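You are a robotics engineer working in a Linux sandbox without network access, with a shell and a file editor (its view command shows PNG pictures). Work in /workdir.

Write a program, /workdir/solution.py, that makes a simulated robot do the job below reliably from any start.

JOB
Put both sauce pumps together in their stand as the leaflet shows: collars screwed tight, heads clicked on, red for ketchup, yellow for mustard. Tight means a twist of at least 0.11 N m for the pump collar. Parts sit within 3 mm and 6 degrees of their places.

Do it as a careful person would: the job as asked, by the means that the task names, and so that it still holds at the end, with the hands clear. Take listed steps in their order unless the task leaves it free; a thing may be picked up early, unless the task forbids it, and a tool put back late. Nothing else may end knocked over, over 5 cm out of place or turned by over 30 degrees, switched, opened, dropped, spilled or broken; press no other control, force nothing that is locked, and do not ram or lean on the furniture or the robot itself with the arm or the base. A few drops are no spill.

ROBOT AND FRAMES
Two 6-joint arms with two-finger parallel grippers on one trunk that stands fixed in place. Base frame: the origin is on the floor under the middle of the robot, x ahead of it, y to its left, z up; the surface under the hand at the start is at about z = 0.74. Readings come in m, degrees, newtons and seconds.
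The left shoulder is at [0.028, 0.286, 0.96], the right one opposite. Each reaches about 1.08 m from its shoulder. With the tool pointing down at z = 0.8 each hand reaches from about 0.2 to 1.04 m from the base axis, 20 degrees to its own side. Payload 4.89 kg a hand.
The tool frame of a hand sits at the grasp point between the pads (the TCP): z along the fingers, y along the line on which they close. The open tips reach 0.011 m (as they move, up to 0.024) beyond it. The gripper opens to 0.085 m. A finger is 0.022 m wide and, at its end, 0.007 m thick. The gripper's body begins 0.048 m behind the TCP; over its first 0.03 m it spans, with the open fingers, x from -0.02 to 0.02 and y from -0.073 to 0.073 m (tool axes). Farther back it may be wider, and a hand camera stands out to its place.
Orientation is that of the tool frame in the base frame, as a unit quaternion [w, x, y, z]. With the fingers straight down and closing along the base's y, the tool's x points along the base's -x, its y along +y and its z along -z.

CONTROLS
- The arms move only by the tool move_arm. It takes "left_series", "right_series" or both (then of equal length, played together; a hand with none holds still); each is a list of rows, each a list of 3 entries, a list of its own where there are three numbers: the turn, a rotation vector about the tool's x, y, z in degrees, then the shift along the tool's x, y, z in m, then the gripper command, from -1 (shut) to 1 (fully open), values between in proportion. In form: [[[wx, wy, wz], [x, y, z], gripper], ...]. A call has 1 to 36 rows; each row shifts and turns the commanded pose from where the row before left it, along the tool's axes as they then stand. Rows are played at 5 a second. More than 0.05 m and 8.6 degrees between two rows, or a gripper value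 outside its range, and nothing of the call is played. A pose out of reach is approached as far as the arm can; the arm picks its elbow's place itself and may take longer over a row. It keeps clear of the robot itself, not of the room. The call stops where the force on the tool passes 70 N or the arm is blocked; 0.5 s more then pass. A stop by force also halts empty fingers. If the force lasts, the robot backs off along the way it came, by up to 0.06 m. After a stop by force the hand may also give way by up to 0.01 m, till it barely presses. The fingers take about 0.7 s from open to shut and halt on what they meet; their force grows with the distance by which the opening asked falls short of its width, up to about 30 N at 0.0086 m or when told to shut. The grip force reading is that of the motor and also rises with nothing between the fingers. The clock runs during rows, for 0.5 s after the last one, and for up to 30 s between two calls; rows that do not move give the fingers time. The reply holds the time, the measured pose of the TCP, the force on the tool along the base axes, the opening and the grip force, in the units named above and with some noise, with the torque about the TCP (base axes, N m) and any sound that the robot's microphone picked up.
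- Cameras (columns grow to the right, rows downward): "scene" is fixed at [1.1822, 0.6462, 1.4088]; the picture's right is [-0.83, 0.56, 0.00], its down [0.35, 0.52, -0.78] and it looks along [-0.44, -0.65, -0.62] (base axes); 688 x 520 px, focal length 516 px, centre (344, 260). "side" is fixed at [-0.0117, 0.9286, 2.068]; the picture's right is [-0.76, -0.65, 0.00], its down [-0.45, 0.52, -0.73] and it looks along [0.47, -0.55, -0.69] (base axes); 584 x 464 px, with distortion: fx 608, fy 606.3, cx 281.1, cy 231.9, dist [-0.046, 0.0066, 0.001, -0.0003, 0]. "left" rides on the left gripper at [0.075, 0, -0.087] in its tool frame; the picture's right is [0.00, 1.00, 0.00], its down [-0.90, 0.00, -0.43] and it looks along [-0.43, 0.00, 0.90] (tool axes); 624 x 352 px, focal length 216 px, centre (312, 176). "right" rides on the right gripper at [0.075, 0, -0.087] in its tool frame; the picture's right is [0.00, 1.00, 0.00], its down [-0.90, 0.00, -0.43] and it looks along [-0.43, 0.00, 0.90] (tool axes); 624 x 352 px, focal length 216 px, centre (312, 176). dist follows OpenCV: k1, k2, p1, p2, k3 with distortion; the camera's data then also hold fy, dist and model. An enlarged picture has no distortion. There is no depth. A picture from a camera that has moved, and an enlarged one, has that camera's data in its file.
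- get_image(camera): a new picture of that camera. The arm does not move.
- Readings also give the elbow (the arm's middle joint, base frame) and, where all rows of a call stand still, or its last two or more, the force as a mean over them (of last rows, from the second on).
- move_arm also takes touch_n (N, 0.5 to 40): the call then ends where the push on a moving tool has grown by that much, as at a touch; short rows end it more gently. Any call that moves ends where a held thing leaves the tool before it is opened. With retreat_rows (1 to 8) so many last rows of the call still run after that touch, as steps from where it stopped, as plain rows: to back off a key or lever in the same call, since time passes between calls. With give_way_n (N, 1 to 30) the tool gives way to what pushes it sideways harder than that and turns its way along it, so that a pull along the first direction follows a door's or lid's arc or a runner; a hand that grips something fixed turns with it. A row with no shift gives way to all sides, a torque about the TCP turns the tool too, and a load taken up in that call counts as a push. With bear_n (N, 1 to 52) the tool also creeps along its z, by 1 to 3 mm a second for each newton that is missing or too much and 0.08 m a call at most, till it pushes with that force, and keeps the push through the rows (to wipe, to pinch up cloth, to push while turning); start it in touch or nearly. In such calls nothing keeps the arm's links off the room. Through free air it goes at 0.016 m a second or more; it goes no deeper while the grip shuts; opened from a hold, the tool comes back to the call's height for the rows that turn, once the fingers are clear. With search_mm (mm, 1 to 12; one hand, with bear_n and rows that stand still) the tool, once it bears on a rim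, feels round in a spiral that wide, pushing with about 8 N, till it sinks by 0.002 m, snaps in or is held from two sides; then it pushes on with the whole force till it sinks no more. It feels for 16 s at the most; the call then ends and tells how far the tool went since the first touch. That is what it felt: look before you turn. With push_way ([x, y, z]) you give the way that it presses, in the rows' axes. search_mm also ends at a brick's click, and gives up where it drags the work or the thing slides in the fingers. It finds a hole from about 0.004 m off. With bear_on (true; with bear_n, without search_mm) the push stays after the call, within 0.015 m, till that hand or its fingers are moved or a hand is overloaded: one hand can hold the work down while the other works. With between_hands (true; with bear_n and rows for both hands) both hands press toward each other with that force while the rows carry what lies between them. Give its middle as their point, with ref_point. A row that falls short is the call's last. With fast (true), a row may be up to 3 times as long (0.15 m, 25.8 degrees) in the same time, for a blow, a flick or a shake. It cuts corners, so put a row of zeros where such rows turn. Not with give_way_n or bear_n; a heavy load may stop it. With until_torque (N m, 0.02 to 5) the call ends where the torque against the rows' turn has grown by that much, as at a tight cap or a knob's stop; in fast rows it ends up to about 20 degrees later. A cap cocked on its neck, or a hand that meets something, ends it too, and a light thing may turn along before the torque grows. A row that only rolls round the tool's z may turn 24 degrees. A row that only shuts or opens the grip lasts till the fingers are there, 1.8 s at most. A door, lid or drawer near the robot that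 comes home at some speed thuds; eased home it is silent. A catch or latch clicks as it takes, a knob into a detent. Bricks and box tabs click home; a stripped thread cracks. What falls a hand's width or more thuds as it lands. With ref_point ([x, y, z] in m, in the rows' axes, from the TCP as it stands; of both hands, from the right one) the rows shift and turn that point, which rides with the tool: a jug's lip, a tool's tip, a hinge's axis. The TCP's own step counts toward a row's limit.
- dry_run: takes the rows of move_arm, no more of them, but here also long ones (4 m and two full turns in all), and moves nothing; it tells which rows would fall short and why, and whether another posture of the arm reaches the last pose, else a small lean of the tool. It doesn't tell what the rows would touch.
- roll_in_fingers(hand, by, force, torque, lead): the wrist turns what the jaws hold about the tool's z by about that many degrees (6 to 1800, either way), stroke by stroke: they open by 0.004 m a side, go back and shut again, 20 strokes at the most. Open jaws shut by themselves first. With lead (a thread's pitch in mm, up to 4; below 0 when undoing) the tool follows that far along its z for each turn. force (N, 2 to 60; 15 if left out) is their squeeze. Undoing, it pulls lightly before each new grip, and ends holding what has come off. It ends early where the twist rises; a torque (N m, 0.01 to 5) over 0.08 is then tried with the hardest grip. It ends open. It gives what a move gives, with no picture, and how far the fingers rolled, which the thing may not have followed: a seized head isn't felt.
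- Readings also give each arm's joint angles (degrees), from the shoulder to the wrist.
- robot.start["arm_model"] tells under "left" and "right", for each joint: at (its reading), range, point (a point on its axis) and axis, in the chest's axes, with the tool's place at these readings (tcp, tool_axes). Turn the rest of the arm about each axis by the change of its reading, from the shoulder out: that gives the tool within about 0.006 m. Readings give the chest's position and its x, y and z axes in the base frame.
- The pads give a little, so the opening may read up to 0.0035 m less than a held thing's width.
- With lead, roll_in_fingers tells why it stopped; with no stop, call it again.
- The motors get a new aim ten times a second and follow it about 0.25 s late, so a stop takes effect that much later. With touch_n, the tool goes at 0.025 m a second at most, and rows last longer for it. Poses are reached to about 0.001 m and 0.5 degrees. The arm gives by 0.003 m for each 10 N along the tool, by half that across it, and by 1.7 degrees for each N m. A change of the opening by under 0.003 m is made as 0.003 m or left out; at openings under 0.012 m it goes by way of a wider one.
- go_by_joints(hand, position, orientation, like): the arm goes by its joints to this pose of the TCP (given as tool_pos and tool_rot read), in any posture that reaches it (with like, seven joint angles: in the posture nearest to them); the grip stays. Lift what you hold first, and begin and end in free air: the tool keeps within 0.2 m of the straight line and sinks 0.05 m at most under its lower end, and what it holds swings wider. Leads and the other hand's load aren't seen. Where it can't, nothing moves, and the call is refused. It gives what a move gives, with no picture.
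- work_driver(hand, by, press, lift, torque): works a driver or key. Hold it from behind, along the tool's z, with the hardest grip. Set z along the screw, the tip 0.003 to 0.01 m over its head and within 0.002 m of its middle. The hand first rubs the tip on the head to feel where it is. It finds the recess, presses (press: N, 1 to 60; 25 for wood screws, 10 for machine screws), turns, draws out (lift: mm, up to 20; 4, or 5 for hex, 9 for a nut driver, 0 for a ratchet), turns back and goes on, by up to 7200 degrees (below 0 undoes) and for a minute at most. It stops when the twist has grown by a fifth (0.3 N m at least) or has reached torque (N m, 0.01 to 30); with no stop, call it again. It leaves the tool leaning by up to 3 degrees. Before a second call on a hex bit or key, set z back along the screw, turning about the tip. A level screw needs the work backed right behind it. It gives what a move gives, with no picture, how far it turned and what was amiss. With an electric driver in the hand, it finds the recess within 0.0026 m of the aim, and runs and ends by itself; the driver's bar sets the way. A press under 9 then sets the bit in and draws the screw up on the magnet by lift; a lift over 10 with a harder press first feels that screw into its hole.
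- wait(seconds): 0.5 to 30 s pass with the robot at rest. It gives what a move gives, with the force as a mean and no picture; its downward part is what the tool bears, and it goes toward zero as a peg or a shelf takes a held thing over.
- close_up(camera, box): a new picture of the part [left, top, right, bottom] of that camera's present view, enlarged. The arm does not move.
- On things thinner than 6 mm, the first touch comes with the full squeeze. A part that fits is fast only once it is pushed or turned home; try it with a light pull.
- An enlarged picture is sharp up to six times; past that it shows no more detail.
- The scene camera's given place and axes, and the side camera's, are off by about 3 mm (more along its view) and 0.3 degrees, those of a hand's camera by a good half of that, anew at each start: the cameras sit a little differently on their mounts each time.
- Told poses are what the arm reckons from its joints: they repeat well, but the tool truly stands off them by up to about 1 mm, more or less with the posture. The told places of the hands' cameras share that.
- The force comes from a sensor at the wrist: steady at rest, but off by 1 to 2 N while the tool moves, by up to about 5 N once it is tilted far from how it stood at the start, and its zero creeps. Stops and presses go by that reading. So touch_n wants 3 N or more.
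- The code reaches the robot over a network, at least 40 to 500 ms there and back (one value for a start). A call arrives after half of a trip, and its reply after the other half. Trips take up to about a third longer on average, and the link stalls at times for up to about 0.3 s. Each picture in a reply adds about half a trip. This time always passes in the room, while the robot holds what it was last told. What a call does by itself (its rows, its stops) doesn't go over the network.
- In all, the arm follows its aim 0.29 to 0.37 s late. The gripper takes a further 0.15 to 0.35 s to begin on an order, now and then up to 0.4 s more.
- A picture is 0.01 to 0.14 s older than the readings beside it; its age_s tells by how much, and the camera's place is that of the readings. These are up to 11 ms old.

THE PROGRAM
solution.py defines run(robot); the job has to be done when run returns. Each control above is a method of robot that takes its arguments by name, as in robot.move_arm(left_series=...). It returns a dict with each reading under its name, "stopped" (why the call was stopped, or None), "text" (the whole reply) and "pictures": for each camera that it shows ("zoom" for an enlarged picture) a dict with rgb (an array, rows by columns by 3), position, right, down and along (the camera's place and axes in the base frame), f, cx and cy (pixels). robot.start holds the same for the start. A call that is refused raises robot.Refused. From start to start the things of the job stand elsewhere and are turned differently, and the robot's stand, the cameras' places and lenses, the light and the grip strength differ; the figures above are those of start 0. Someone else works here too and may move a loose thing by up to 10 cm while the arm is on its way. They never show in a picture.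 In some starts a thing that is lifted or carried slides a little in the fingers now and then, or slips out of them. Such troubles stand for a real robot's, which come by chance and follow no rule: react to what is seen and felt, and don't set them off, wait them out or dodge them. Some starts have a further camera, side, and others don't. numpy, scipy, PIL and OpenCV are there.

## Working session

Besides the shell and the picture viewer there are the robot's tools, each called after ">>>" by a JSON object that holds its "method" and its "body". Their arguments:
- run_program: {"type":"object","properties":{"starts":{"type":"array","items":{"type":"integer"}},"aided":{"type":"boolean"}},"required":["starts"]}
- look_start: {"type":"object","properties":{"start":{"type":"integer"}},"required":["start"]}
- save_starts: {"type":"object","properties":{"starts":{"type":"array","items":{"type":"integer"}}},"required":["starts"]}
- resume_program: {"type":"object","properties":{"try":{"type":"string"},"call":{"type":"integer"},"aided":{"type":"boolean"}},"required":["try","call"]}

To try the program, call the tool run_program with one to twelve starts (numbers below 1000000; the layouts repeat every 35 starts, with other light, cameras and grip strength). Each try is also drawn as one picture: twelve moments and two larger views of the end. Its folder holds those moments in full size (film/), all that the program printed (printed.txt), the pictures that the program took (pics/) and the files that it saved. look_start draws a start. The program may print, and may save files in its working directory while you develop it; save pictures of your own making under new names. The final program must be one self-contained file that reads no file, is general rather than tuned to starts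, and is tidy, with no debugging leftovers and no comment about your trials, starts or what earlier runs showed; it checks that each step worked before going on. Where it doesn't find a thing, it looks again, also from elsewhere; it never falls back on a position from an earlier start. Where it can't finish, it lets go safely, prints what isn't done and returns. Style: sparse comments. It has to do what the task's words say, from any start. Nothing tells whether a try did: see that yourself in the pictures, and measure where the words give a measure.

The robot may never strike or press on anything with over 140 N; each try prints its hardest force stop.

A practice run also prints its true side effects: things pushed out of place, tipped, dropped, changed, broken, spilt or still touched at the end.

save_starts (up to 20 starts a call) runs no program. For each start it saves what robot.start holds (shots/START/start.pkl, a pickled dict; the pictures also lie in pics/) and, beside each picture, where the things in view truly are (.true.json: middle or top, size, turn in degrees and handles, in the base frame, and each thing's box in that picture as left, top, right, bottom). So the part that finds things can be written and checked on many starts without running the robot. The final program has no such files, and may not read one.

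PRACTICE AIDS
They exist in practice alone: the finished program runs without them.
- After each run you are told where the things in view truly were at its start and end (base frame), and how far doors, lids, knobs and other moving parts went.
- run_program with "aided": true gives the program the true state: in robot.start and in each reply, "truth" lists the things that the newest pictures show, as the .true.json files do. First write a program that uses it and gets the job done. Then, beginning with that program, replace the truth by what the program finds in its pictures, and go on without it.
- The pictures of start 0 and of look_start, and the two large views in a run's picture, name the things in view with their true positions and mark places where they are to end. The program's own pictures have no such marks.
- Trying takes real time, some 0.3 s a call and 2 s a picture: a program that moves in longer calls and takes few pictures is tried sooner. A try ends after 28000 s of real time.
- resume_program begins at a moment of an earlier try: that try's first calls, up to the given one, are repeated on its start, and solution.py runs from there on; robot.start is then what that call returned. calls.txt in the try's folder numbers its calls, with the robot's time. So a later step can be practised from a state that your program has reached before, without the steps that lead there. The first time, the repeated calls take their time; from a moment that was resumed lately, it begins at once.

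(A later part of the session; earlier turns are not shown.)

```bash
cd /workdir; sed -n 1000,1520p solution.py
```

```text
                    touched = depth[(np.abs(across) < 9.5) & (depth > 1) & (depth < 30)]
                    contact = min(0.5 * len(touched) / min(length, 18), 1)
                    if contact > 0.35:
                        G = frame(np.array([zone.along, 0, height]) * MM, (0, s, -c), np.array([0, c, s]))
                        G = G @ pose((zone.aside * MM, 0, reach * MM - fingertip(width)))
                        cost = 3 * (1 - contact) ** 2 + 1.5 * max(1 - touched.max() / 18, 0) + abs(zone.aside) / 10
                        if direct:
                            cost += abs(lean) / 40 + drop_for(kind, G, width) / 0.04
                        out.append(Grip(G, width, cost, zone.step))
    if kind in END_GRIPS and not direct:
        length = SHAPES[kind].height
        for reach, aside, x in product(*END_GRIPS[kind], (EY, -EY)):
            G = frame(UP * length / 2, EX, x) @ pose((aside * MM, 0, reach * MM - fingertip(length)))
            out.append(Grip(G, length, 4 + (abs(aside) - reach) / 10, 15))
    return out


class Pump:
    def __init__(self, colour):
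        self.colour, self.parts, self.tight = colour, {}, False

    def built(self):
        return [part for kind, part in self.parts.items() if kind != 'stand']

    def stand_over(self, point):
        for part in self.built():
            part.T = shifted(part.T, (point - at(part.T)) * (1, 1, 0))

    def bears(self, thing):
        return np.linalg.norm((thing.middle - self.seat('jar')[:3, 3])[:2]) < 0.05

    def seat(self, kind, height=None):
        """The upright pose at a height on the thing that this kind of part goes onto, turned as the spout should be."""
        seat = SEATS[kind]
        base = self.parts[seat.base]
        point = at(base.T, WELLS[self.colour] * MM if kind == 'jar' else 0, 0, seat.mouth * MM)
        if kind == 'collar':
            point = at(base.T, z=base.shape.height)
        level = base.T[2, 3] + (seat.height if height is None else height) * MM
        return frame((*point[:2], level), UP, -self.parts['stand'].T[:3, 1])

    def mouth(self, kind):
        if kind == 'collar':
            plunger = self.parts['plunger']
            return shifted(self.seat(kind), at(plunger.T, z=plunger.shape.height) - at(self.seat(kind)))
        return self.seat(kind, SEATS[kind].mouth)


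class Hand:
    def __init__(self, name, T, cast=1):
        self.name, self.aim, self.cast, self.gap, self.grip = name, T, cast, OPEN, 1.0
        self.held = self.hold = self.width = None
        self.bias, self.mount_error, self.calm = np.zeros(6), np.zeros(3), 1

    def ask(self, opening):
        self.gap, self.grip = opening, min(2 * opening / OPEN - 1, 1.0)

    def skin(self, step):
        points = [skin(self.gap, step)]
        if self.held:
            points += [apply(inverse(self.hold), solid.skin(step)) for solid in self.held.shape.solids]
        return np.vstack(points)


class Placing:
    """The tool's poses for putting a part, held with the grip G, through a mouth to its seat."""

    def __init__(self, seat, mouth, G, opening, drop=0.0):
        self.opening, self.drop = opening, drop
        self.final, self.entry = shifted(seat @ G, UP * drop), mouth @ G
        self.hover = shifted(self.entry, UP * ABOVE_MOUTH)
        self.away = self.final @ pose(-UP * BACK_OFF)


class Grasp:
    def __init__(self, hand, T, width, opening, lift):
        self.hand, self.T, self.width, self.opening = hand, T, width, opening
        self.hover, self.lifted = T @ pose(-UP * HOVER), shifted(T, UP * lift)


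class Scene:
    """What is known to stand where, and plans for the arms among it."""

    def __init__(self, hands):
        self.hands, self.things = hands, []

    def obstacles(self, *without, sunk=FLOOR_CREDIT):
        out = []
        for thing in self.things:
            if thing not in without and all(thing is not hand.held for hand in self.hands.values()):
                solids = thing.solids()
                if thing.kind in FLOORS:
                    solids[0] = shifted(solids[0][0], -UP * sunk), solids[0][1]
                out += solids
        return out

    def floor_room(self, points):
        """For sets of points, how far they stay above the table and off the boards, whose edges may be a little off."""
        solids = []
        for T, plate in (thing.solids()[0] for thing in self.things if thing.kind in FLOORS):
            half = plate.half / MM + (1.5, 1.5, 0)
            solids.append((T, Box(*zip(-half, half))))
        return np.minimum(distance(points, solids, 0.002), points[..., 2] - TABLE).min(-1)

    def other(self, hand):
        return self.hands[OTHER[hand.name]]

    def other_arm(self, hand):
        other = self.other(hand)
        return arm_solids(other.name, other.aim, other.gap) + (other.held.solids() if other.held else [])

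    def route(self, hand, goal):
        """Tool poses on a free way to the goal, over the tops of the loose parts."""
        solids, points, name = self.obstacles() + self.other_arm(hand), hand.skin(0.012), hand.name
        ends = np.array([hand.aim, goal])
        slack = clearance(name, ends, points, solids, ROOM_SIDE + 0.03)

        @lru_cache(None)
        def room(i, j):
            """The least clearance on a leg, not counting what cannot be helped near the ends."""
            poses = joint_line(name, stops[i], stops[j], 0.025, 6)
            if joints_for(name, poses)[1].min() < min(joints_for(name, ends)[1].min(), 0) - 1:
                return 0
            off = np.linalg.norm(apply(poses, points[::40])[:, None] - apply(ends, points[::40]), axis=-1).max(-1)
            gaps = clearance(name, poses, points, solids, ROOM_SIDE + 0.03)
            return gaps[gaps < (slack + 0.1 * off).min(1) - 0.004].min(initial=1)

        stops = list(ends)
        if close(*ends, 0.04, 25) and room(0, 1) > 0.015:
            return [*joint_line(name, *ends), goal]
        lows = apply(ends, points)[..., 2].min(1)
        for extra in (0, 0.05, 0.11, 0.2):
            stops += [raised(name, T, max(TABLE + 0.135 - low, 0) + extra) for T, low in zip(ends, lows)]
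        rng = np.random.default_rng(1)
        middles = rng.uniform((-35, -15, 50, 80, 60, -90), (35, 25, 115, 150, 120, 90), (40, 6))
        stops += list(arm_at(name, middles)[0])
        ways = [(0, i, *via, j, 1) for i, j, via in product(range(2, 10, 2), range(3, 10, 2), [(), *zip(range(10, 50))])
                if stops[i] is not None and stops[j] is not None]
        ways = [list(zip(way, way[1:])) for way in ways]
        joints = [None if T is None else joints_for(name, T)[0] for T in stops]
        ways.sort(key=lambda legs: sum(60 + np.linalg.norm(joints[i] - joints[j]) for i, j in legs))
        for wanted, legs in product((0.015, 0.004), ways):
            if all(room(*leg) > wanted for leg in legs[::-1]):
                legs = [(stops[i], stops[j]) for i, j in legs if not close(stops[i], stops[j], 1e-4, 0.01)]
                return [T for A, B in legs for T in (*joint_line(name, A, B), B)]
        raise Trouble(f'the {name} arm has no free way')

    def placing(self, hand, part, G, width, pump):
        """The cost of the best way to put a part, held like this, on a pump or else on a board, and that way."""
        name, kind, solids = hand.name, part.kind, self.obstacles(part)
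        opening, drop, neighbours = min(max(width + 0.012, 0.056 * (kind == 'barrel')), OPEN), 0.0, solids
        if pump:
            turns = spin([0] if kind == 'head' else np.arange(0, 360, 15) - bearing(pump.seat(kind)[:3, :3] @ G[:3, 1]))
            seats, mouths, costs, drop = pump.seat(kind) @ turns, pump.mouth(kind) @ turns, 0, drop_for(kind, G, width)
            neighbours = self.obstacles(part, *pump.parts.values())
        else:
            seats, costs = self.free_spots(part, G, width)
            mouths = shifted(seats, UP * 0.019)
        every = Placing(seats, mouths, G, opening, drop)
        costs = costs + strain(name, every.final, every.hover, every.away)
        costs += np.abs(joints_for(name, every.final)[0][:, 5]) / 300
        if hand.held:
            near = pump and np.linalg.norm((hand.aim - every.hover[0])[:3, 3]) < 0.12
            costs += travel(name, hand.aim, every.hover) * (8 if near else 0.5)

        def crowding(k):
            way = Placing(seats[k], mouths[k], G, opening, drop)
            wide = clearance(name, np.array([way.final, way.hover, way.away]), skin(opening, 0.012), neighbours).min()
            tight = min(clearance(name, np.array([way.final, way.entry, way.hover]), skin(width), solids).min(),
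                        clearance(name, drawn_back(way.final, 0, 0.02, BACK_OFF), skin(opening), solids).min())
            return np.inf if tight < 0.0003 or wide < 0.005 else max(1 - wide / 0.02, 0)

        cost, k = cheapest(costs, crowding, 6)
        return cost, None if k is None else Placing(seats[k], mouths[k], G, opening, drop)

    def free_spots(self, part, G, width):
        """Poses in which a part, held like this, may be stood or laid on a board, and their costs."""
        grid = np.array([(x, y, 0.008) for x in np.linspace(-0.08, 0.08, 5) for y in np.linspace(-0.06, 0.06, 3)])
        spots = np.vstack([apply(thing.T, grid) for thing in self.things if thing.kind in BOARDS] or [grid])
        room = distance(spots[:, None] + np.outer((0.01, 0.04, 0.08), UP), self.obstacles(part, sunk=1), 0.12).min(1)
        turns, seats, costs = [(0, np.eye(4)), (8, frame(np.zeros(3), -UP, EX) @ inverse(G))], [], []
        if part.kind in LYING:
            turns.append((1, min(rests(LYING[part.kind], 360, range(0, 360, 10)), key=lambda T: (T @ G)[2, 2])))
        for cost, turn in turns:
            thing = Thing(part.kind, turn)
            turn = shifted(turn, -thing.middle * (1, 1, 0) - UP * lowest(thing))
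            drop = max(-apply(turn @ G, skin(width))[:, 2].min(), 0)
            fits = room > np.abs(body(Thing(part.kind, turn))[:, :2]).max() + 0.008
            seats += [shifted(spin(np.arange(0, 360, 30)) @ turn, spot + UP * drop) for spot in spots]
            costs += [np.where(fits, cost + 4 * (1 - room / 0.12) + 8 * (drop > 0) + 200 * drop, np.inf).repeat(12)]
        seats = np.vstack(seats)
        pointing_away = 1 + seats[:, 0, 2] - seats[:, 2, 2]
        return seats, np.concatenate(costs) + 1.5 * pointing_away

    def passing(self, giver, part, G, width, pump):
        """The cost of the best way to hand over a part, held like this, and the giver's pose and the taker's grasp."""
        taker, solids, found = self.other(giver), self.obstacles(part), {}
        grips = sorted(grips_for(part.kind, True), key=lambda grip: grip.cost)[:40]
        options = np.vstack([spin(np.arange(0, 360, 15)) @ grip.G for grip in grips])
        wide, opening = grips[0].width, grips[0].width + PASS_OPENING
        near = hand_solids(G, width)
        near += [solid for T in drawn_back(G, 0, 0.02, 0.04) for solid in hand_solids(T, width + PASS_OPENING)]
        own = Thing(part.kind, np.eye(4)).solids()
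        fits = distance(apply(options, skin(opening, 0.02)), near + own, 0.004).min(1) > 0.003
        costs = np.where(fits, np.repeat([grip.cost for grip in grips], 24), np.inf)
        gives = MEETINGS @ G
        mine = strain(giver.name, gives, gives @ pose(-UP * BACK_OFF)) + angle(gives[:, :3, 2], -UP) / 90
        meetings, mine = MEETINGS[mine < np.inf], mine[mine < np.inf]

        def crowding(give, take):
            arm = arm_solids(giver.name, give, width)[12:]
            free = min(clearance(giver.name, drawn_back(give, 0, BACK_OFF), skin(width, 0.012), solids).min(),
                       clearance(taker.name, drawn_back(take, 0, HOVER), skin(opening, 0.012), solids + arm).min())
            return 0 if free > 0.02 else np.inf

        def effort(k):
            H, takes = options[k], meetings @ options[k]
            room = min(distance(apply(drawn_back(H, 0, 0.01, 0.025, 0.045), skin(opening)), near + own).min(),
                       distance(apply(H, skin(wide)), near).min())
            if room < 0.003:
                return np.inf
            both = mine + strain(taker.name, takes, takes @ pose(-UP * HOVER)) + angle(takes[:, :3, 2], -UP) / 90
            both += self.placing(taker, part, H, wide, pump)[0]
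            cost, n = cheapest(both, lambda n: crowding(meetings[n] @ G, takes[n]), 0)
            if n is not None:
                found[k] = meetings[n] @ G, Grasp(taker, takes[n], wide, opening, 0)
            return cost + 2 * max(1 - room / 0.007, 0)

        cost, k = cheapest(costs, effort, 4)
        return cost, found.get(k)

    def roughly_free(self, poses, width, solids):
        """A quick first test of which of many grasps keep the fingers off the floors and off other things."""
        free = np.zeros(len(poses), bool)
        for first in range(0, len(poses), 2000):
            some = first + np.flatnonzero(self.floor_room(apply(poses[first:first + 2000], skin(width, 1))) > 0.0013)
            if len(some):
                fingers = apply(poses[some], skin(min(width + 0.008, OPEN), 0.03))
                free[some] = distance(fingers, solids, 0.002).min(1) > 0
        return free

    def grasp(self, part, hands, pump, lift=0.05, refused=(), relay=False):
        """The best grasp, if any, for taking a part to a pump (in a relay, by way of the other hand) or to a board."""
        grips, solids = grips_for(part.kind, pump is not None and not relay), self.obstacles(part)
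        plumb, plan = abs(part.axis[2]) > 0.998, self.passing if relay else self.placing
        first = bearing(part.T[:3, :3].T @ (EX if plumb else UP))
        options = [(i, turn + first * (grip.step < 60)) for i, grip in enumerate(grips)
                   for turn in np.arange(0, 360, grip.step if plumb or grip.step == 60 else grip.step / 2)]
        index, turns = (np.array(column) for column in zip(*options))
        in_part, widths, costs, _ = (np.array(column)[index] for column in zip(*grips))
        poses = part.T @ spin(turns) @ in_part
        slant = angle(poses[:, :3, 2], -UP)
        costs = np.where(slant < 90, costs + slant / 60 + 10 * np.maximum(slant / 50 - 1, 0), np.inf)
        for width in set(widths):
            some = np.flatnonzero((widths == width) & (costs < np.inf))
            costs[some[~self.roughly_free(poses[some], width, solids)]] = np.inf
        keep = np.flatnonzero(costs < np.inf)
        options, hovers = list(product(hands, keep)), poses[keep] @ pose(-UP * HOVER)
        totals = [costs[keep] + strain(hand.name, poses[keep], hovers, shifted(poses[keep], UP * lift))
                  + 0.8 * np.clip(0.5 - 4 * SIDE[hand.name] * part.T[1, 3], 0, 3)
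                  + travel(hand.name, hand.aim, hovers) * (1 if len(hands) > 1 else 6) for hand in hands]
        onward, found = {}, {}

        def crowding(n):
            hand, k = options[n]
            T, width, key = poses[k], widths[k], (hand.name, index[k], turns[k] if part.kind == 'head' else 0)
            if onward.get(key) == np.inf or any(close(T, R, 0.01, 12) for R in refused):
                return np.inf
            if distance(apply(T, skin(width + 0.002)), part.solids()).min() < -0.0005:
                return np.inf
            way_in, best = drawn_back(T, 0, 0.01, 0.022, 0.035, 0.05, HOVER), np.inf
            for opening in np.minimum(width + np.array([0.016, 0.008]), OPEN):
                off_floor = self.floor_room(apply(T, np.vstack([skin(width, 0.004), skin(opening, 0.004)]))) > 0.0013
                if off_floor and distance(apply(way_in, skin(opening)), part.solids()).min() > 0.002:
                    room = clearance(hand.name, way_in, skin(opening), solids).min()
                    cost = 2.5 * max(1 - room / 0.006, 0) + 0.5 * (opening < width + 0.01)
                    if room > 0 and cost < best:
                        best, found[n] = cost, Grasp(hand, T, width, opening, lift)
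                    if best < 0.5:
                        break
            way_up = sweep(T, UP, np.linspace(0, lift, 5))
            if best == np.inf or clearance(hand.name, way_up, skin(width), solids).min() < 0:
                return np.inf
            if key not in onward:
                onward[key] = plan(hand, part, inverse(part.T) @ T, width, pump)[0]
            return best + onward[key]

        return found.get(cheapest(np.concatenate(totals), crowding, 10 if relay else 60)[1])

    def viewpoint(self, hand, points, reach, heights, square_to=np.zeros(3), avoid=(), screens=()):
        """A free pose from which the hand's camera sees the points, from about that far and at such an elevation."""
        target, solids, other_arm, name = points.mean(0), self.obstacles(), self.other_arm(hand), hand.name
        shade = solids_of(thing for thing in self.things if thing.kind in BULKY and thing is not self.other(hand).held)
        grid = np.meshgrid(np.arange(0, 360, 20), heights, (-0.6, 0, 0.6), np.arange(0, 360, 30), (1, 0.75, 1.3))
        way, height, side, roll, scale = (values.ravel() for values in grid)
        back = heading(way) * np.cos(np.radians(height))[:, None] + np.outer(np.sin(np.radians(height)), UP)
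        in_camera = frame(np.zeros(3), np.c_[side, np.full(len(side), -0.3), np.ones(len(side))], EX)
        sights = frame(target + reach * scale[:, None] * back, -back, heading(way + 90))
        poses = sights @ spin(roll) @ inverse(MOUNT @ in_camera)
        costs = strain(name, poses) + 2 * travel(name, hand.aim, poses) + angle(poses[:, :3, 2], -UP) / 90
        costs += 5 * (np.abs(heading(way) @ unit(square_to * (1, 1, 0))) - 0.4) ** 2
        costs += (scale != 1) + (height - heights[0]) ** 2 / 1000

        @lru_cache(None)
        def unseen(*eye):
            return np.mean(blocked(points, np.array(eye), shade + list(screens), 0.001))

        def trouble(k):
            hidden = unseen(*at(poses[k] @ MOUNT).round(4))
            if hidden > 0.7 or clearance(name, poses[k], hand.skin(0.012), solids) < 0.025:
                return np.inf
            if clearance(name, poses[k], hand.skin(0.02), avoid) < 0.025:
                return np.inf
            return 4 * hidden + 2 * (clearance(name, poses[k], hand.skin(0.02), other_arm) < 0.025)

        k = cheapest(costs, trouble, 150)[1]
        if k is None:
            raise Trouble(f'the {name} camera has no view')
        return poses[k]

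    def stroke(self, hand, point, lean, holder, solids):
        """The longest run of free poses in which a leaning hand turns about the upright through a point."""
        middle = frame(point, -UP, -EX)
        turns = SIDE[hand.name] * joints_for(hand.name, middle)[0][5] + np.arange(-160, 161, STROKE_STEP)
        poses, free = middle @ spin(turns) @ pose(-UP * abs(lean) * 0.00003, EY * lean) @ pose(-UP * TURN_PIVOT), True
        for T in (poses, poses @ pose(-UP * TURN_AWAY)):
            free &= np.isfinite(strain(hand.name, T))
            free &= clearance(hand.name, T, skin(TURN_OPENING, 0.012), solids + holder[12:]) > 0.012
            free &= clearance(hand.name, T, skin(TURN_OPENING, 0.012), holder[8:12]) > 0.002
        return poses[max(np.split(np.arange(len(free)), np.flatnonzero(~free)), key=len)[1:32]]

    def crossed_grips(self, pump):
        """A hand, and two of its grips on the collar that lie about square to each other."""
        point, solids = at(pump.parts['cover'].T, z=TURN_HEIGHT), self.obstacles(*pump.built())
        hands = sorted(self.hands.values(), key=lambda hand: np.linalg.norm(at(hand.aim) - point))
        for apart, lean, hand in product((11, 6), (0, -12, 12, -24, 24, -36, 36), hands):
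            stroke = self.stroke(hand, point, lean, [], solids)
            if len(stroke) > apart:
                first = np.argmin(travel(hand.name, hand.aim, stroke[:-apart]))
                return hand, stroke[[first, first + apart]]
        raise Trouble('no room for a hand at the collar')

    def wrench(self, pump, refused=()):
        """Which hand holds the barrel from the side and where, and the poses for the other's stroke on the collar."""
        axis, options, costs = pump.parts['cover'].T[:3, 3], [], []
        for (slant, height, back, cost), way, hand in product(HOLDS, range(0, 360, 10), self.hands.values()):
            T = frame(axis + UP * height, heading(way) - UP / np.tan(np.radians(slant)), -UP) @ pose(-UP * back)
            cost += strain(hand.name, T, T @ pose(-UP * HOLD_AWAY)) + travel(hand.name, hand.aim, T)
            cost += 3 * sum(close(T, R, 0.03, 25) for R in refused)
            options += [(hand, T, lean) for lean in range(-36, 37, 12)]
            costs += [cost + abs(lean) / 10 for lean in range(-36, 37, 12)]
        solids, strokes = self.obstacles(*pump.built()), {}

        def crowding(k):
            holder, hold, lean = options[k]
            room = clearance(holder.name, drawn_back(hold, 0, 0.04, HOLD_AWAY), skin(HOLD_OPENING), solids).min()
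            if room < 0.003:
                return np.inf
            holding = arm_solids(holder.name, hold, HOLD_WIDTH)
            strokes[k] = self.stroke(self.other(holder), axis + UP * TURN_HEIGHT, lean, holding, solids)
            return np.inf if len(strokes[k]) < 7 else 2 * max(1 - room / 0.02, 0) + 20 / len(strokes[k]) - 0.64

        k = cheapest(np.array(costs), crowding)[1]
        if k is None:
            raise Trouble('no room for two hands at the pump')
        return *options[k][:2], strokes[k]


# ---------------------------------------------------------------- the robot

class Rig(Scene):
    """Moves the arms and takes pictures, and keeps track of both."""

    def __init__(self, robot):
        views = {name: View(robot.start['pictures'][name], np.zeros(3), OPEN) for name in SIDE}
        super().__init__({name: Hand(name, view.tool, colour_cast(view)) for name, view in views.items()})
        self.robot, self.reading, self.lenses = robot, robot.start, views
        for hand in self.hands.values():
            self.compare(hand, hand.aim)

    def read(self, hand, what):
        return np.array(self.reading[f'{hand.name}_{what}'], float)

    def tool(self, hand):
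        """The tool's pose as last read, in the frame that its camera's pictures are in."""
        told = Rotation.from_quat(np.roll(self.read(hand, 'tool_rot'), -1))
        turn = Rotation.from_rotvec(hand.bias[3:], degrees=True) * told
        return pose(self.read(hand, 'tool_pos') + hand.bias[:3], turn.as_rotvec(degrees=True))

    def compare(self, hand, pictured):
        T = self.tool(hand)
        hand.bias = hand.bias + np.r_[pictured[:3, 3] - T[:3, 3], T[:3, :3] @ turn_between(T, pictured)]

    def take(self, reading, moved=()):
        """Rows go on from the commanded pose, which isn't told: it is reckoned from the rows and the readings."""
        self.reading = reading
        for hand in self.hands.values():
            now, hand.gap = self.tool(hand), float(self.read(hand, 'finger_gap'))
            upset = reading['stopped'] or not close(now, hand.aim, 0.0025, 1.5)
            if upset or hand in moved:
                hand.calm = 0 if upset else hand.calm + 1
                share = 1 / np.clip(hand.calm, 1, 4)
                turn, shift = turn_between(hand.aim, now), (now - hand.aim)[:3, 3]
                hand.aim = shifted(hand.aim @ pose(turn=turn * share), shift * share)
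            if hand.held:
                hand.held.T = now @ inverse(hand.hold)
        for hand in self.hands.values():
            if hand.held and hand.gap < min(0.4 * hand.width, 0.004):
                part, hand.held = hand.held, None
                self.things.remove(part)
                raise Missing(f'the {part.kind} has slipped out')

    def play(self, paths, **options):
        """Moves the tools through their poses, and tells whether that went without a stop."""
        count = max(map(len, paths.values()))
        for first in range(0, count, 36):
            series, moved = {}, []
            for hand, poses in paths.items():
                poses = [hand.aim] + [poses[min(k, len(poses) - 1)] for k in range(first, min(count, first + 36))]
                series[hand.name + '_series'] = [
                    [turn_between(A, B).round(4).tolist(), (inverse(A) @ B)[:3, 3].round(6).tolist(), float(hand.grip)]
                    for A, B in zip(poses, poses[1:])]
                if not all(close(hand.aim, T, 1e-6, 1e-4) for T in poses):
                    moved.append(hand)
                hand.aim = poses[-1]
            wanted = {hand: hand.aim for hand in paths}
            try:
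                reading = self.robot.move_arm(**series, **options)
            except self.robot.Refused as refusal:
                self.take(self.robot.wait(seconds=0.5))
                raise Trouble(f'a move was refused: {refusal}')
            self.take(reading, moved)
            if self.reading['stopped'] or any(not close(hand.aim, T, 0.004, 2) for hand, T in wanted.items()):
                return False
        return True

    def fingers(self, hand, opening):
        hand.ask(opening)
        self.play({hand: [hand.aim]})

    def creep(self, hand, *legs, touch=5):
        """Goes to each pose in turn, in steps of the given length, until the tool meets something."""
        poses = [hand.aim]
        for goal, step in legs:
            poses += line(poses[-1], goal, step, 3)
        return self.play({hand: poses[1:]}, touch_n=touch)

    def back_off(self, hand, opening, length):
        """Opens the fingers and draws them straight back."""
        hand.held = None
        self.fingers(hand, opening)
        clear, away = hand.aim @ pose(-UP * 0.02), hand.aim @ pose(-UP * length)
        self.play({hand: line(hand.aim, clear, 0.005) + line(clear, away, 0.02) + [away]})

    def go(self, hand, goal, opening=None, make_room=True):
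        """Takes a free way to the goal; the other arm is parked if it is in the way."""
        if make_room:
            self.make_room(hand, goal)
        if opening is not None:
            hand.ask(opening)
        for _ in range(3):
            try:
                way = self.route(hand, goal)
            except Trouble:
                if not make_room:
                    raise
                self.park(self.other(hand))
                way = self.route(hand, goal)
            if self.play({hand: way}):
                return
            if self.reading['stopped']:
                break
        raise Missing(f'the {hand.name} arm was stopped on its way')

    def make_room(self, hand, *poses):
        if clearance(hand.name, np.array(poses), hand.skin(0.012), self.other_arm(hand), np.inf, -np.inf).min() < 0.015:
            self.park(self.other(hand))

    def park(self, hand):
        goal = frame((0.5, 0.42 * SIDE[hand.name], 1.06), -UP, -EX)
        if not close(hand.aim, goal, 0.01, 5):
            self.go(hand, goal, make_room=False)

    def pixels(self, hand, points):
        local, lens = apply(inverse(self.tool(hand) @ MOUNT), points), self.lenses[hand.name]
        return np.clip(lens.centre + lens.f * local[:, :2] / np.maximum(local[:, 2:], 0.02), 0, lens.size)

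    def enlarge(self, hand, middle, share):
        """A new picture of that share of the hand camera's width, round a pixel."""
        size = self.lenses[hand.name].size
        half = np.clip(share, 1 / 6, 1) * size / 2
        middle = np.clip(middle, half, size - half)
        box = np.rint(np.r_[middle - half, middle + half]).astype(int).tolist()
        try:
            picture = self.robot.close_up(camera=hand.name, box=box)['pictures']['zoom']
        except self.robot.Refused as refusal:
            raise Trouble(f'a picture was refused: {refusal}')
        self.compare(hand, View.camera(picture) @ inverse(MOUNT))
        return picture

    def view(self, hand, picture):
        view = View(picture, hand.mount_error, hand.gap, hand.cast)
        view.hand += hand_solids(self.other(hand).aim, self.other(hand).gap)
        return view

    def look(self, hand, points):
        uv = self.pixels(hand, points)
        share = 1.1 * (np.ptp(uv, axis=0) / self.lenses[hand.name].size).max()
        return self.view(hand, self.enlarge(hand, (uv.min(0) + uv.max(0)) / 2, share))

    def calibrate(self):
        """Finds how each camera sits on its hand, from the open fingers."""
        hands = self.hands.values()
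        self.play({hand: line(hand.aim, shifted(hand.aim, UP * (1.05 - hand.aim[2, 3]))) for hand in hands})
        for hand in hands:
            picture = self.enlarge(hand, self.lenses[hand.name].size * (0.5, 0.676), 0.5)
            error, score = find_mount_error(picture, hand.gap)
            hand.mount_error = error * (score > 0.25)

    def scan(self, shift, outward):
        """Pictures of the table from above, reaching outward by so much; both arms sweep toward the left."""
```

```bash
cd /workdir; sed -n 1520,1850p solution.py
```

```text
        """Pictures of the table from above, reaching outward by so much; both arms sweep toward the left."""
        def spot(hand, k):
            side = SIDE[hand.name]
            k = k if side > 0 else 7 - k
            T = frame(np.zeros(3), -UP + EX * 0.25 * (k % 2), -side * EY)
            return shifted(T, np.array(shift) + ((0.69, 0.87)[k % 2], side * (0.08 * k - 0.03), 1.135) - at(T @ MOUNT))

        hands, views = list(self.hands.values()), []
        for hand in hands[::-1]:
            self.go(hand, spot(hand, 0))
        for k in range(8):
            if k and not self.play({hand: line(hand.aim, spot(hand, k)) for hand in hands}):
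                raise Trouble('the arms were stopped over the table')
            for hand in hands:
                middle = 0.8 + outward * (1 if hand.aim[0, 2] > 0.1 else -1)
                column = self.pixels(hand, np.array([(middle, hand.aim[1, 3], TABLE)]))[0, 0]
                views.append(self.view(hand, self.enlarge(hand, (column, 0), 0.564)))
                views[-1].hand += hand.held.solids() if hand.held else []
        return views


# ---------------------------------------------------------------- the job

SEARCH_ORDER = (*FLAT, 'jar', 'cover', 'head', 'barrel', 'collar', 'plunger', 'spring', 'ball')
SCAN_SHIFTS = ((0, 0, 0), (-0.06, 0.04, 0), (-0.12, -0.04, 0))
LANDMARKS = {**{kind: seat.base for kind, seat in SEATS.items()}, 'head': 'cover'}
TWO_FACED = ('cover', 'collar', 'head')
SUNKEN = ('ball', 'spring')
PROBES = np.vstack([around(0.0012, 0, 6), around(0.0023, 0, 12)])
PITCH, TIGHT, TIGHT_HEIGHT = 0.003, 0.18, 94.5
ATTEMPTS = 14


def sure(thing):
    return thing.score > {'jar': 0.42, 'spring': 0.2, 'ball': 0.2}.get(thing.kind, 0.3)


def holds(gap, width):
    return max(0.45 * width, width - 0.007) < gap < width + 0.007


class Job(Rig):
    def __init__(self, robot):
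        super().__init__(robot)
        self.pumps = [Pump(colour) for colour in WELLS]
        self.mistaken, self.refused, self.shifts = [], [], cycle(SCAN_SHIFTS)

    def loose(self, *kinds):
        taken = [part for pump in self.pumps for part in pump.built()] + [hand.held for hand in self.hands.values()]
        return [thing for thing in self.things if thing.kind in kinds and thing not in taken]

    def others(self, *without):
        return solids_of([thing for thing in self.things if thing not in without])

    def nearest_hand(self, point):
        return self.hands['left' if point[1] > 0 else 'right']

    # ------------------------------------------------------------ looking round

    def survey(self, views):
        """Finds everything that is neither held nor on a pump, and tells whether nothing is missing or doubtful."""
        search = Search(views, (0.37, -0.65), (1.17, 0.65))
        built = [part for pump in self.pumps for part in pump.built()]
        held = [hand.held for hand in self.hands.values() if hand.held]
        known = [thing for thing in filter(sure, self.loose(*SEARCH_ORDER))
                 if search.confirms(thing, self.others(thing))]
        for thing in known + built:
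            search.explain(thing)

        def credit(thing):
            places = [place for kind, place in self.mistaken if kind == thing.kind]
            return 0.65 ** sum(np.linalg.norm(thing.middle - place) < 0.015 for place in places)

        for kind in SEARCH_ORDER:
            count = (1 if kind in FLAT else 2) - sum(thing.kind == kind for thing in known + held)
            known += search.find(kind, count, known, credit) if count else []
            if kind == 'stand':
                self.set_stand([thing for thing in known if thing.kind == kind])
                known += built
        self.things = known + held
        return len(self.things) == len(FLAT) + 2 * len(SEATS) and all(map(sure, self.loose(*SEATS)))

    def set_stand(self, found):
        if not found:
            raise Missing('the stand is not to be seen')
        stand = found[0]
        stand.T = frame((*stand.T[:2, 3], TABLE), UP, stand.T[:3, 0])
        for pump in self.pumps:
            for part in pump.built():
                part.T = stand.T @ inverse(pump.parts['stand'].T) @ part.T
            pump.parts['stand'] = stand

    def look_round(self):
        views = self.scan(next(self.shifts), 0)
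        if not self.survey(views):
            self.survey(views + self.scan(next(self.shifts), 0.13))

    def choose(self, pump, kind):
        """A part that lies on the pump already; else a head by its colour, or the part from that head's board."""
        parts = [part for part in self.loose(kind) if kind != 'head' or part.colour == pump.colour]
        if not parts:
            self.mistaken = []
            raise Missing(f'no {kind} is to be seen')
        heads = [(head.middle, 1 if head.colour == pump.colour else -1) for head in self.loose('head')]

        def remoteness(part):
            return sum(sign * np.linalg.norm(part.middle - place) for place, sign in heads) - 10 * pump.bears(part)

        return min(parts, key=remoteness)

    def doubt(self, part, trouble):
        """Forgets a part, and makes the next search think less of the like at that place."""
        self.mistaken.append((part.kind, part.middle))
        self.things.remove(part)
        return Missing(f'the {part.kind} {trouble}')

    def inspect(self, hand, part):
        """Measures a loose part, and what is next to it, from close by."""
        points = body(part)
        view = self.look(hand, points + 0.012 * unit(points - part.middle))
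        trial, others = Thing(part.kind, part.T), self.others(part)
        spread = freedom((0.003, 0.003, 0.001), (1, 1, 5) if part.level else 4)
        refit(fit(trial, [view], spread, others, 600), [view], spread, others, not trial.upright)
        if part.kind in TWO_FACED:
            # The hollow side has fainter edges, so it gets a handicap.
            both = trial, fit(trial.flipped(), [view], spread, others, 600)
            trial = max(both, key=lambda thing: thing.score * (1 - 0.08 * thing.axis @ unit(view.eye - part.middle)))
        score = 0.85 * trial.score if part.kind == 'spring' else judge(trial, [view], others)
        if score < 0.19 or part.kind == 'head' and trial.colour != part.colour:
            self.refused.append(hand.aim @ pose(UP * HOVER))
            raise self.doubt(part, 'is not where it was')
        for floor in (TABLE, BOARD_TOP):
            if abs(lowest(trial) - floor) < 0.0025:
                ray = trial.middle - view.eye
                trial.T = shifted(trial.T, ray * (floor - lowest(trial)) / min(ray[2], -0.5 * np.linalg.norm(ray)))
        part.T = trial.T
        for thing in self.loose(*SEARCH_ORDER):
            if thing is not part and distance(points, thing.solids()).min() < 0.02:
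                trial = fit(Thing(thing.kind, thing.T), [view], freedom((0.002, 0.002, 0), 0), self.others(thing))
                thing.T = trial.T if trial.score > 0.4 and trial.seen > 0.05 else thing.T

    # ------------------------------------------------------------ picking up

    def hover(self, part, pump, relay=False):
        """Brings a hand over a part, in a way that suits where it is to go, and returns the grasp, if there is any."""
        lift, hand = 0.05, None
        if pump and pump.bears(part):
            lift = max(lift, pump.mouth(part.kind)[2, 3] - lowest(part) + ABOVE_MOUTH)
        for looks_taken in range(5):
            grasp = hand and self.grasp(part, [hand], pump, lift, self.refused, relay)
            grasp = grasp or self.grasp(part, list(self.hands.values()), pump, lift, self.refused, relay)
            if grasp is None:
                return None
            if grasp.hand is hand and close(hand.aim, grasp.hover, 0.012 * looks_taken, 10 * looks_taken):
                return grasp
            hand = grasp.hand
            if pump and not relay:
                way = self.placing(hand, part, inverse(part.T) @ grasp.T, grasp.width, pump)[1]
                self.post_watcher(hand, pump, part.kind, way.hover, way.final, way.away, grasp.hover, grasp.T)
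            self.make_room(hand, grasp.T, grasp.lifted)
            self.go(hand, grasp.hover, grasp.opening)
            self.inspect(hand, part)
        raise Trouble(f'the {part.kind} does not keep still')

    def pick(self, part, grasp):
        hand = grasp.hand
        hand.ask(grasp.opening)
        self.play({hand: line(hand.aim, grasp.hover, 0.01, 4) + [grasp.hover] * 2})
        self.creep(hand, (grasp.T @ pose(-UP * 0.008), 0.005), (grasp.T, 0.002))
        if close(self.tool(hand), grasp.T, 0.003, 2):
            if self.reading['stopped']:
                self.play({hand: [shifted(hand.aim, UP * 0.001)]})
            self.fingers(hand, 0)
            if holds(hand.gap, grasp.width):
                hand.held, hand.hold, hand.width = part, inverse(part.T) @ grasp.T, grasp.width
                if self.other(hand).held is part:
                    self.back_off(self.other(hand), self.other(hand).width + PASS_OPENING, BACK_OFF)
                    return hand
                if self.creep(hand, (grasp.lifted, 0.005), touch=12):
                    return hand
                self.creep(hand, (grasp.T, 0.003))
        self.refused.append(grasp.T)
        self.back_off(hand, grasp.opening, HOVER)
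        raise Missing(f'the {part.kind} could not be taken')

    def hand_over(self, giver, pump):
        """Turns an overturned part the right way up by passing it to the other hand."""
        part, way = giver.held, self.passing(giver, giver.held, giver.hold, giver.width, pump)[1]
        if way is None:
            self.set_down(giver)
            raise Missing(f'the {part.kind} could not be handed over')
        meeting, grasp = way
        self.go(giver, meeting)
        hold = inverse(part.T) @ grasp.T
        self.go(grasp.hand, grasp.hover, grasp.opening, make_room=False)
        self.measure(part, [self.look(hand, body(part)) for hand in self.hands.values()])
        giver.hold = inverse(part.T) @ self.tool(giver)
        return self.pick(part, Grasp(grasp.hand, part.T @ hold, grasp.width, grasp.opening, 0))

    def set_down(self, hand):
        part = hand.held
        way = self.placing(hand, part, hand.hold, hand.width, None)[1]
        if way is None:
            raise Trouble(f'there is no place for the {part.kind}')
        self.go(hand, way.hover)
        above, below = shifted(way.final, UP * 0.006), shifted(way.final, -UP * 0.002)
        self.creep(hand, (way.hover, 1), (above, 0.004), (below, 0.001), touch=4)
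        self.back_off(hand, way.opening, BACK_OFF)
        self.refused = []

    def free_up(self, part):
        """Moves a part that cannot be taken as it lies to a better place, or else what is next to it."""
        hand = self.nearest_hand(part.middle)
        self.go(hand, self.viewpoint(hand, body(part), 0.18, (80, 60)), OPEN)
        self.inspect(hand, part)
        for thing in sorted(self.loose(*SEATS), key=lambda thing: np.linalg.norm(thing.middle - part.middle)):
            grasp = np.linalg.norm(thing.middle - part.middle) < 0.11 and self.hover(thing, None)
            if grasp:
                self.set_down(self.pick(thing, grasp))
                break

    def fetch(self, pump, kind):
        """Takes the next part for a pump, and returns the hand that has it."""
        part = self.choose(pump, kind)
        grasp = self.hover(part, pump)
        if grasp is None and kind == 'spring' and not part.upright:
            part.T = part.flipped().T
            grasp = self.hover(part, pump)
        if grasp is None and kind not in LYING and not part.upright:
            grasp = self.hover(part, pump, relay=True)
            if grasp:
                return self.hand_over(self.pick(part, grasp), pump)
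        if grasp is None:
            self.free_up(part)
            grasp = self.hover(part, pump)
        if grasp is None:
            self.refused = []
            raise self.doubt(part, 'cannot be taken as it lies')
        return self.pick(part, grasp)

    # ------------------------------------------------------------ measuring at the pump

    def post_watcher(self, hand, pump, kind, T, *more):
        """Brings the other camera to where it sees the mouth across this hand's view from T, and out of its way."""
        watcher, mouth = self.other(hand), pump.mouth(kind)[:3, 3]
        points = mouth + np.vstack([around(0.012, z) for z in (0.002, 0.02)])
        avoid = [solid for P in (T, shifted(T, UP * 0.05), *more) for solid in arm_solids(hand.name, P, OPEN)]
        goal = self.viewpoint(watcher, points, 0.27, (25, 38, 55), at(T @ MOUNT) - mouth, avoid, hand_solids(T, 0.04))
        if not close(watcher.aim, goal, 0.01, 3):
            self.go(watcher, goal, OPEN)

    def observe(self, hand, pump, part):
        """Pictures of a part at its pump from both hands, made to agree on where the pump stands."""
        landmark, mouth = pump.parts[LANDMARKS[part.kind]], pump.mouth(part.kind)[:3, 3]
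        points, others = body(landmark), self.others(landmark)
        near = (np.linalg.norm((points - mouth)[:, :2], axis=1) < 0.055) & (points[:, 2] > points[:, 2].max() - 0.025)
        points = np.vstack([body(part), points[near]])
        own, side = self.look(hand, points), self.look(self.other(hand), points)
        turn, level = {'barrel': 5, 'stand': 0.3}.get(landmark.kind, 0), angle(own.eye - points[-1], UP) > 60
        spread = freedom((0.002, 0.002, 0.001 if level else 0), (0, 0, turn))
        mine = fit(Thing(landmark.kind, landmark.T), [own], spread, others, 600)
        place = mine.T if mine.score > 0.25 and mine.seen > 0.04 else landmark.T
        sink = UP * (landmark.T - place)[2, 3]
        place, own.eye, own.tool = shifted(place, sink), own.eye + sink, shifted(own.tool, sink)
        twin = fit(Thing(landmark.kind, place), [side], freedom(0.002, 0), others, 800)
        if twin.score < 0.2:
            raise Missing(f'the {landmark.kind} is not where it was')
        side.eye, shift = side.eye + (place - twin.T)[:3, 3], (place - landmark.T)[:3, 3]
        for thing in pump.built() if part is hand.held else [*pump.built(), part]:
            thing.T = shifted(thing.T, shift)
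        landmark.T = place
        if part.kind in ('collar', 'head'):
            self.find_stem(pump.parts['plunger'], [own, side])
        return [own, side]

    def find_stem(self, plunger, views):
        """The plunger may lean on its spring."""
        others = self.others(plunger)
        near, far = (fit(Thing('plunger', plunger.T), views, freedom((reach, reach, 0), (1, 1, 0)), others, 800)
                     for reach in (0.001, 0.003))
        trial = far if far.score > near.score + 0.05 else near
        if trial.score > 0.3 and trial.seen > 0.05:
            plunger.T = trial.T

    def measure(self, part, views, *elsewhere):
        """Fits a part near its expected pose, or, failing that, farther from it. Tells whether it was seen."""
        others, best = self.others(part), None
        for k, T in enumerate([part.T, part.T, *elsewhere]):
            spread = freedom(0.005 if k else 0.0015, 0 if part.kind == 'ball' else 8 if k else 2)
            trial = refit(fit(Thing(part.kind, T), views, spread, others, 1500), views, spread * 0.5, others, False)
            best = trial if best is None or trial.score > best.score + 0.03 else best
            if k and best.score > 0.42:
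                break
        part.T = best.T if best.score > 0.25 else part.T
        return best.score > 0.25

    def seated(self, hand, pump, part):
        """Looks whether a part sits at its place. One that is not seen near it is forgotten."""
        if part.kind in SUNKEN:
            part.T = seat = pump.seat(part.kind)
            seen = self.in_bore(pump, part)
        else:
            views = self.observe(hand, pump, part)
            seat = pump.seat(part.kind)
            on_rim = pump.mouth(part.kind) @ inverse(seat) @ part.T
            seen = self.measure(part, views, shifted(seat, UP * 0.008), on_rim)
        if not seen:
            self.things.remove(part)
            return False
        off = (part.T - seat)[:3, 3]
        proud = off[2] > (0.0045 if part.kind == 'collar' else 0.0025)
        askew = angle(part.axis, UP) > 4.5 or part.kind == 'head' and angle(part.T[:3, 0], seat[:3, 0]) > 3.5
        if proud or askew or np.linalg.norm(off) > 0.006:
            return False
        part.T = frame((*part.T[:2, 3], seat[2, 3]), part.axis if part.kind == 'plunger' else UP, part.T[:3, 0])
        return True

    def in_bore(self, pump, part):
        """Looks down the barrel: its foot is black without the ball, and so is its ledge without the spring."""
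        barrel = pump.parts['barrel']
        top, hand = at(barrel.T, z=0.107), self.nearest_hand(barrel.middle)
        self.go(hand, self.viewpoint(hand, top + around(0.005, 0), 0.17, (89.9,)))
        self.play({hand: [hand.aim]})
        view = self.look(hand, top + around(0.024, 0))
        trial = fit(Thing('barrel', barrel.T), [view], freedom((0.002, 0.002, 0), (0, 0, 5)), tries=400)
        if trial.score < 0.25:
            raise Missing('the barrel is not where it was')
        grey, steps = view.rgb.mean(2), np.arange(-1.5, 1.6, 0.25)

        def brightness(r, z, x=0, y=0):
            ring = apply(trial.T, (around(r, z, 40) + (x, y, 0)) * MM)
```

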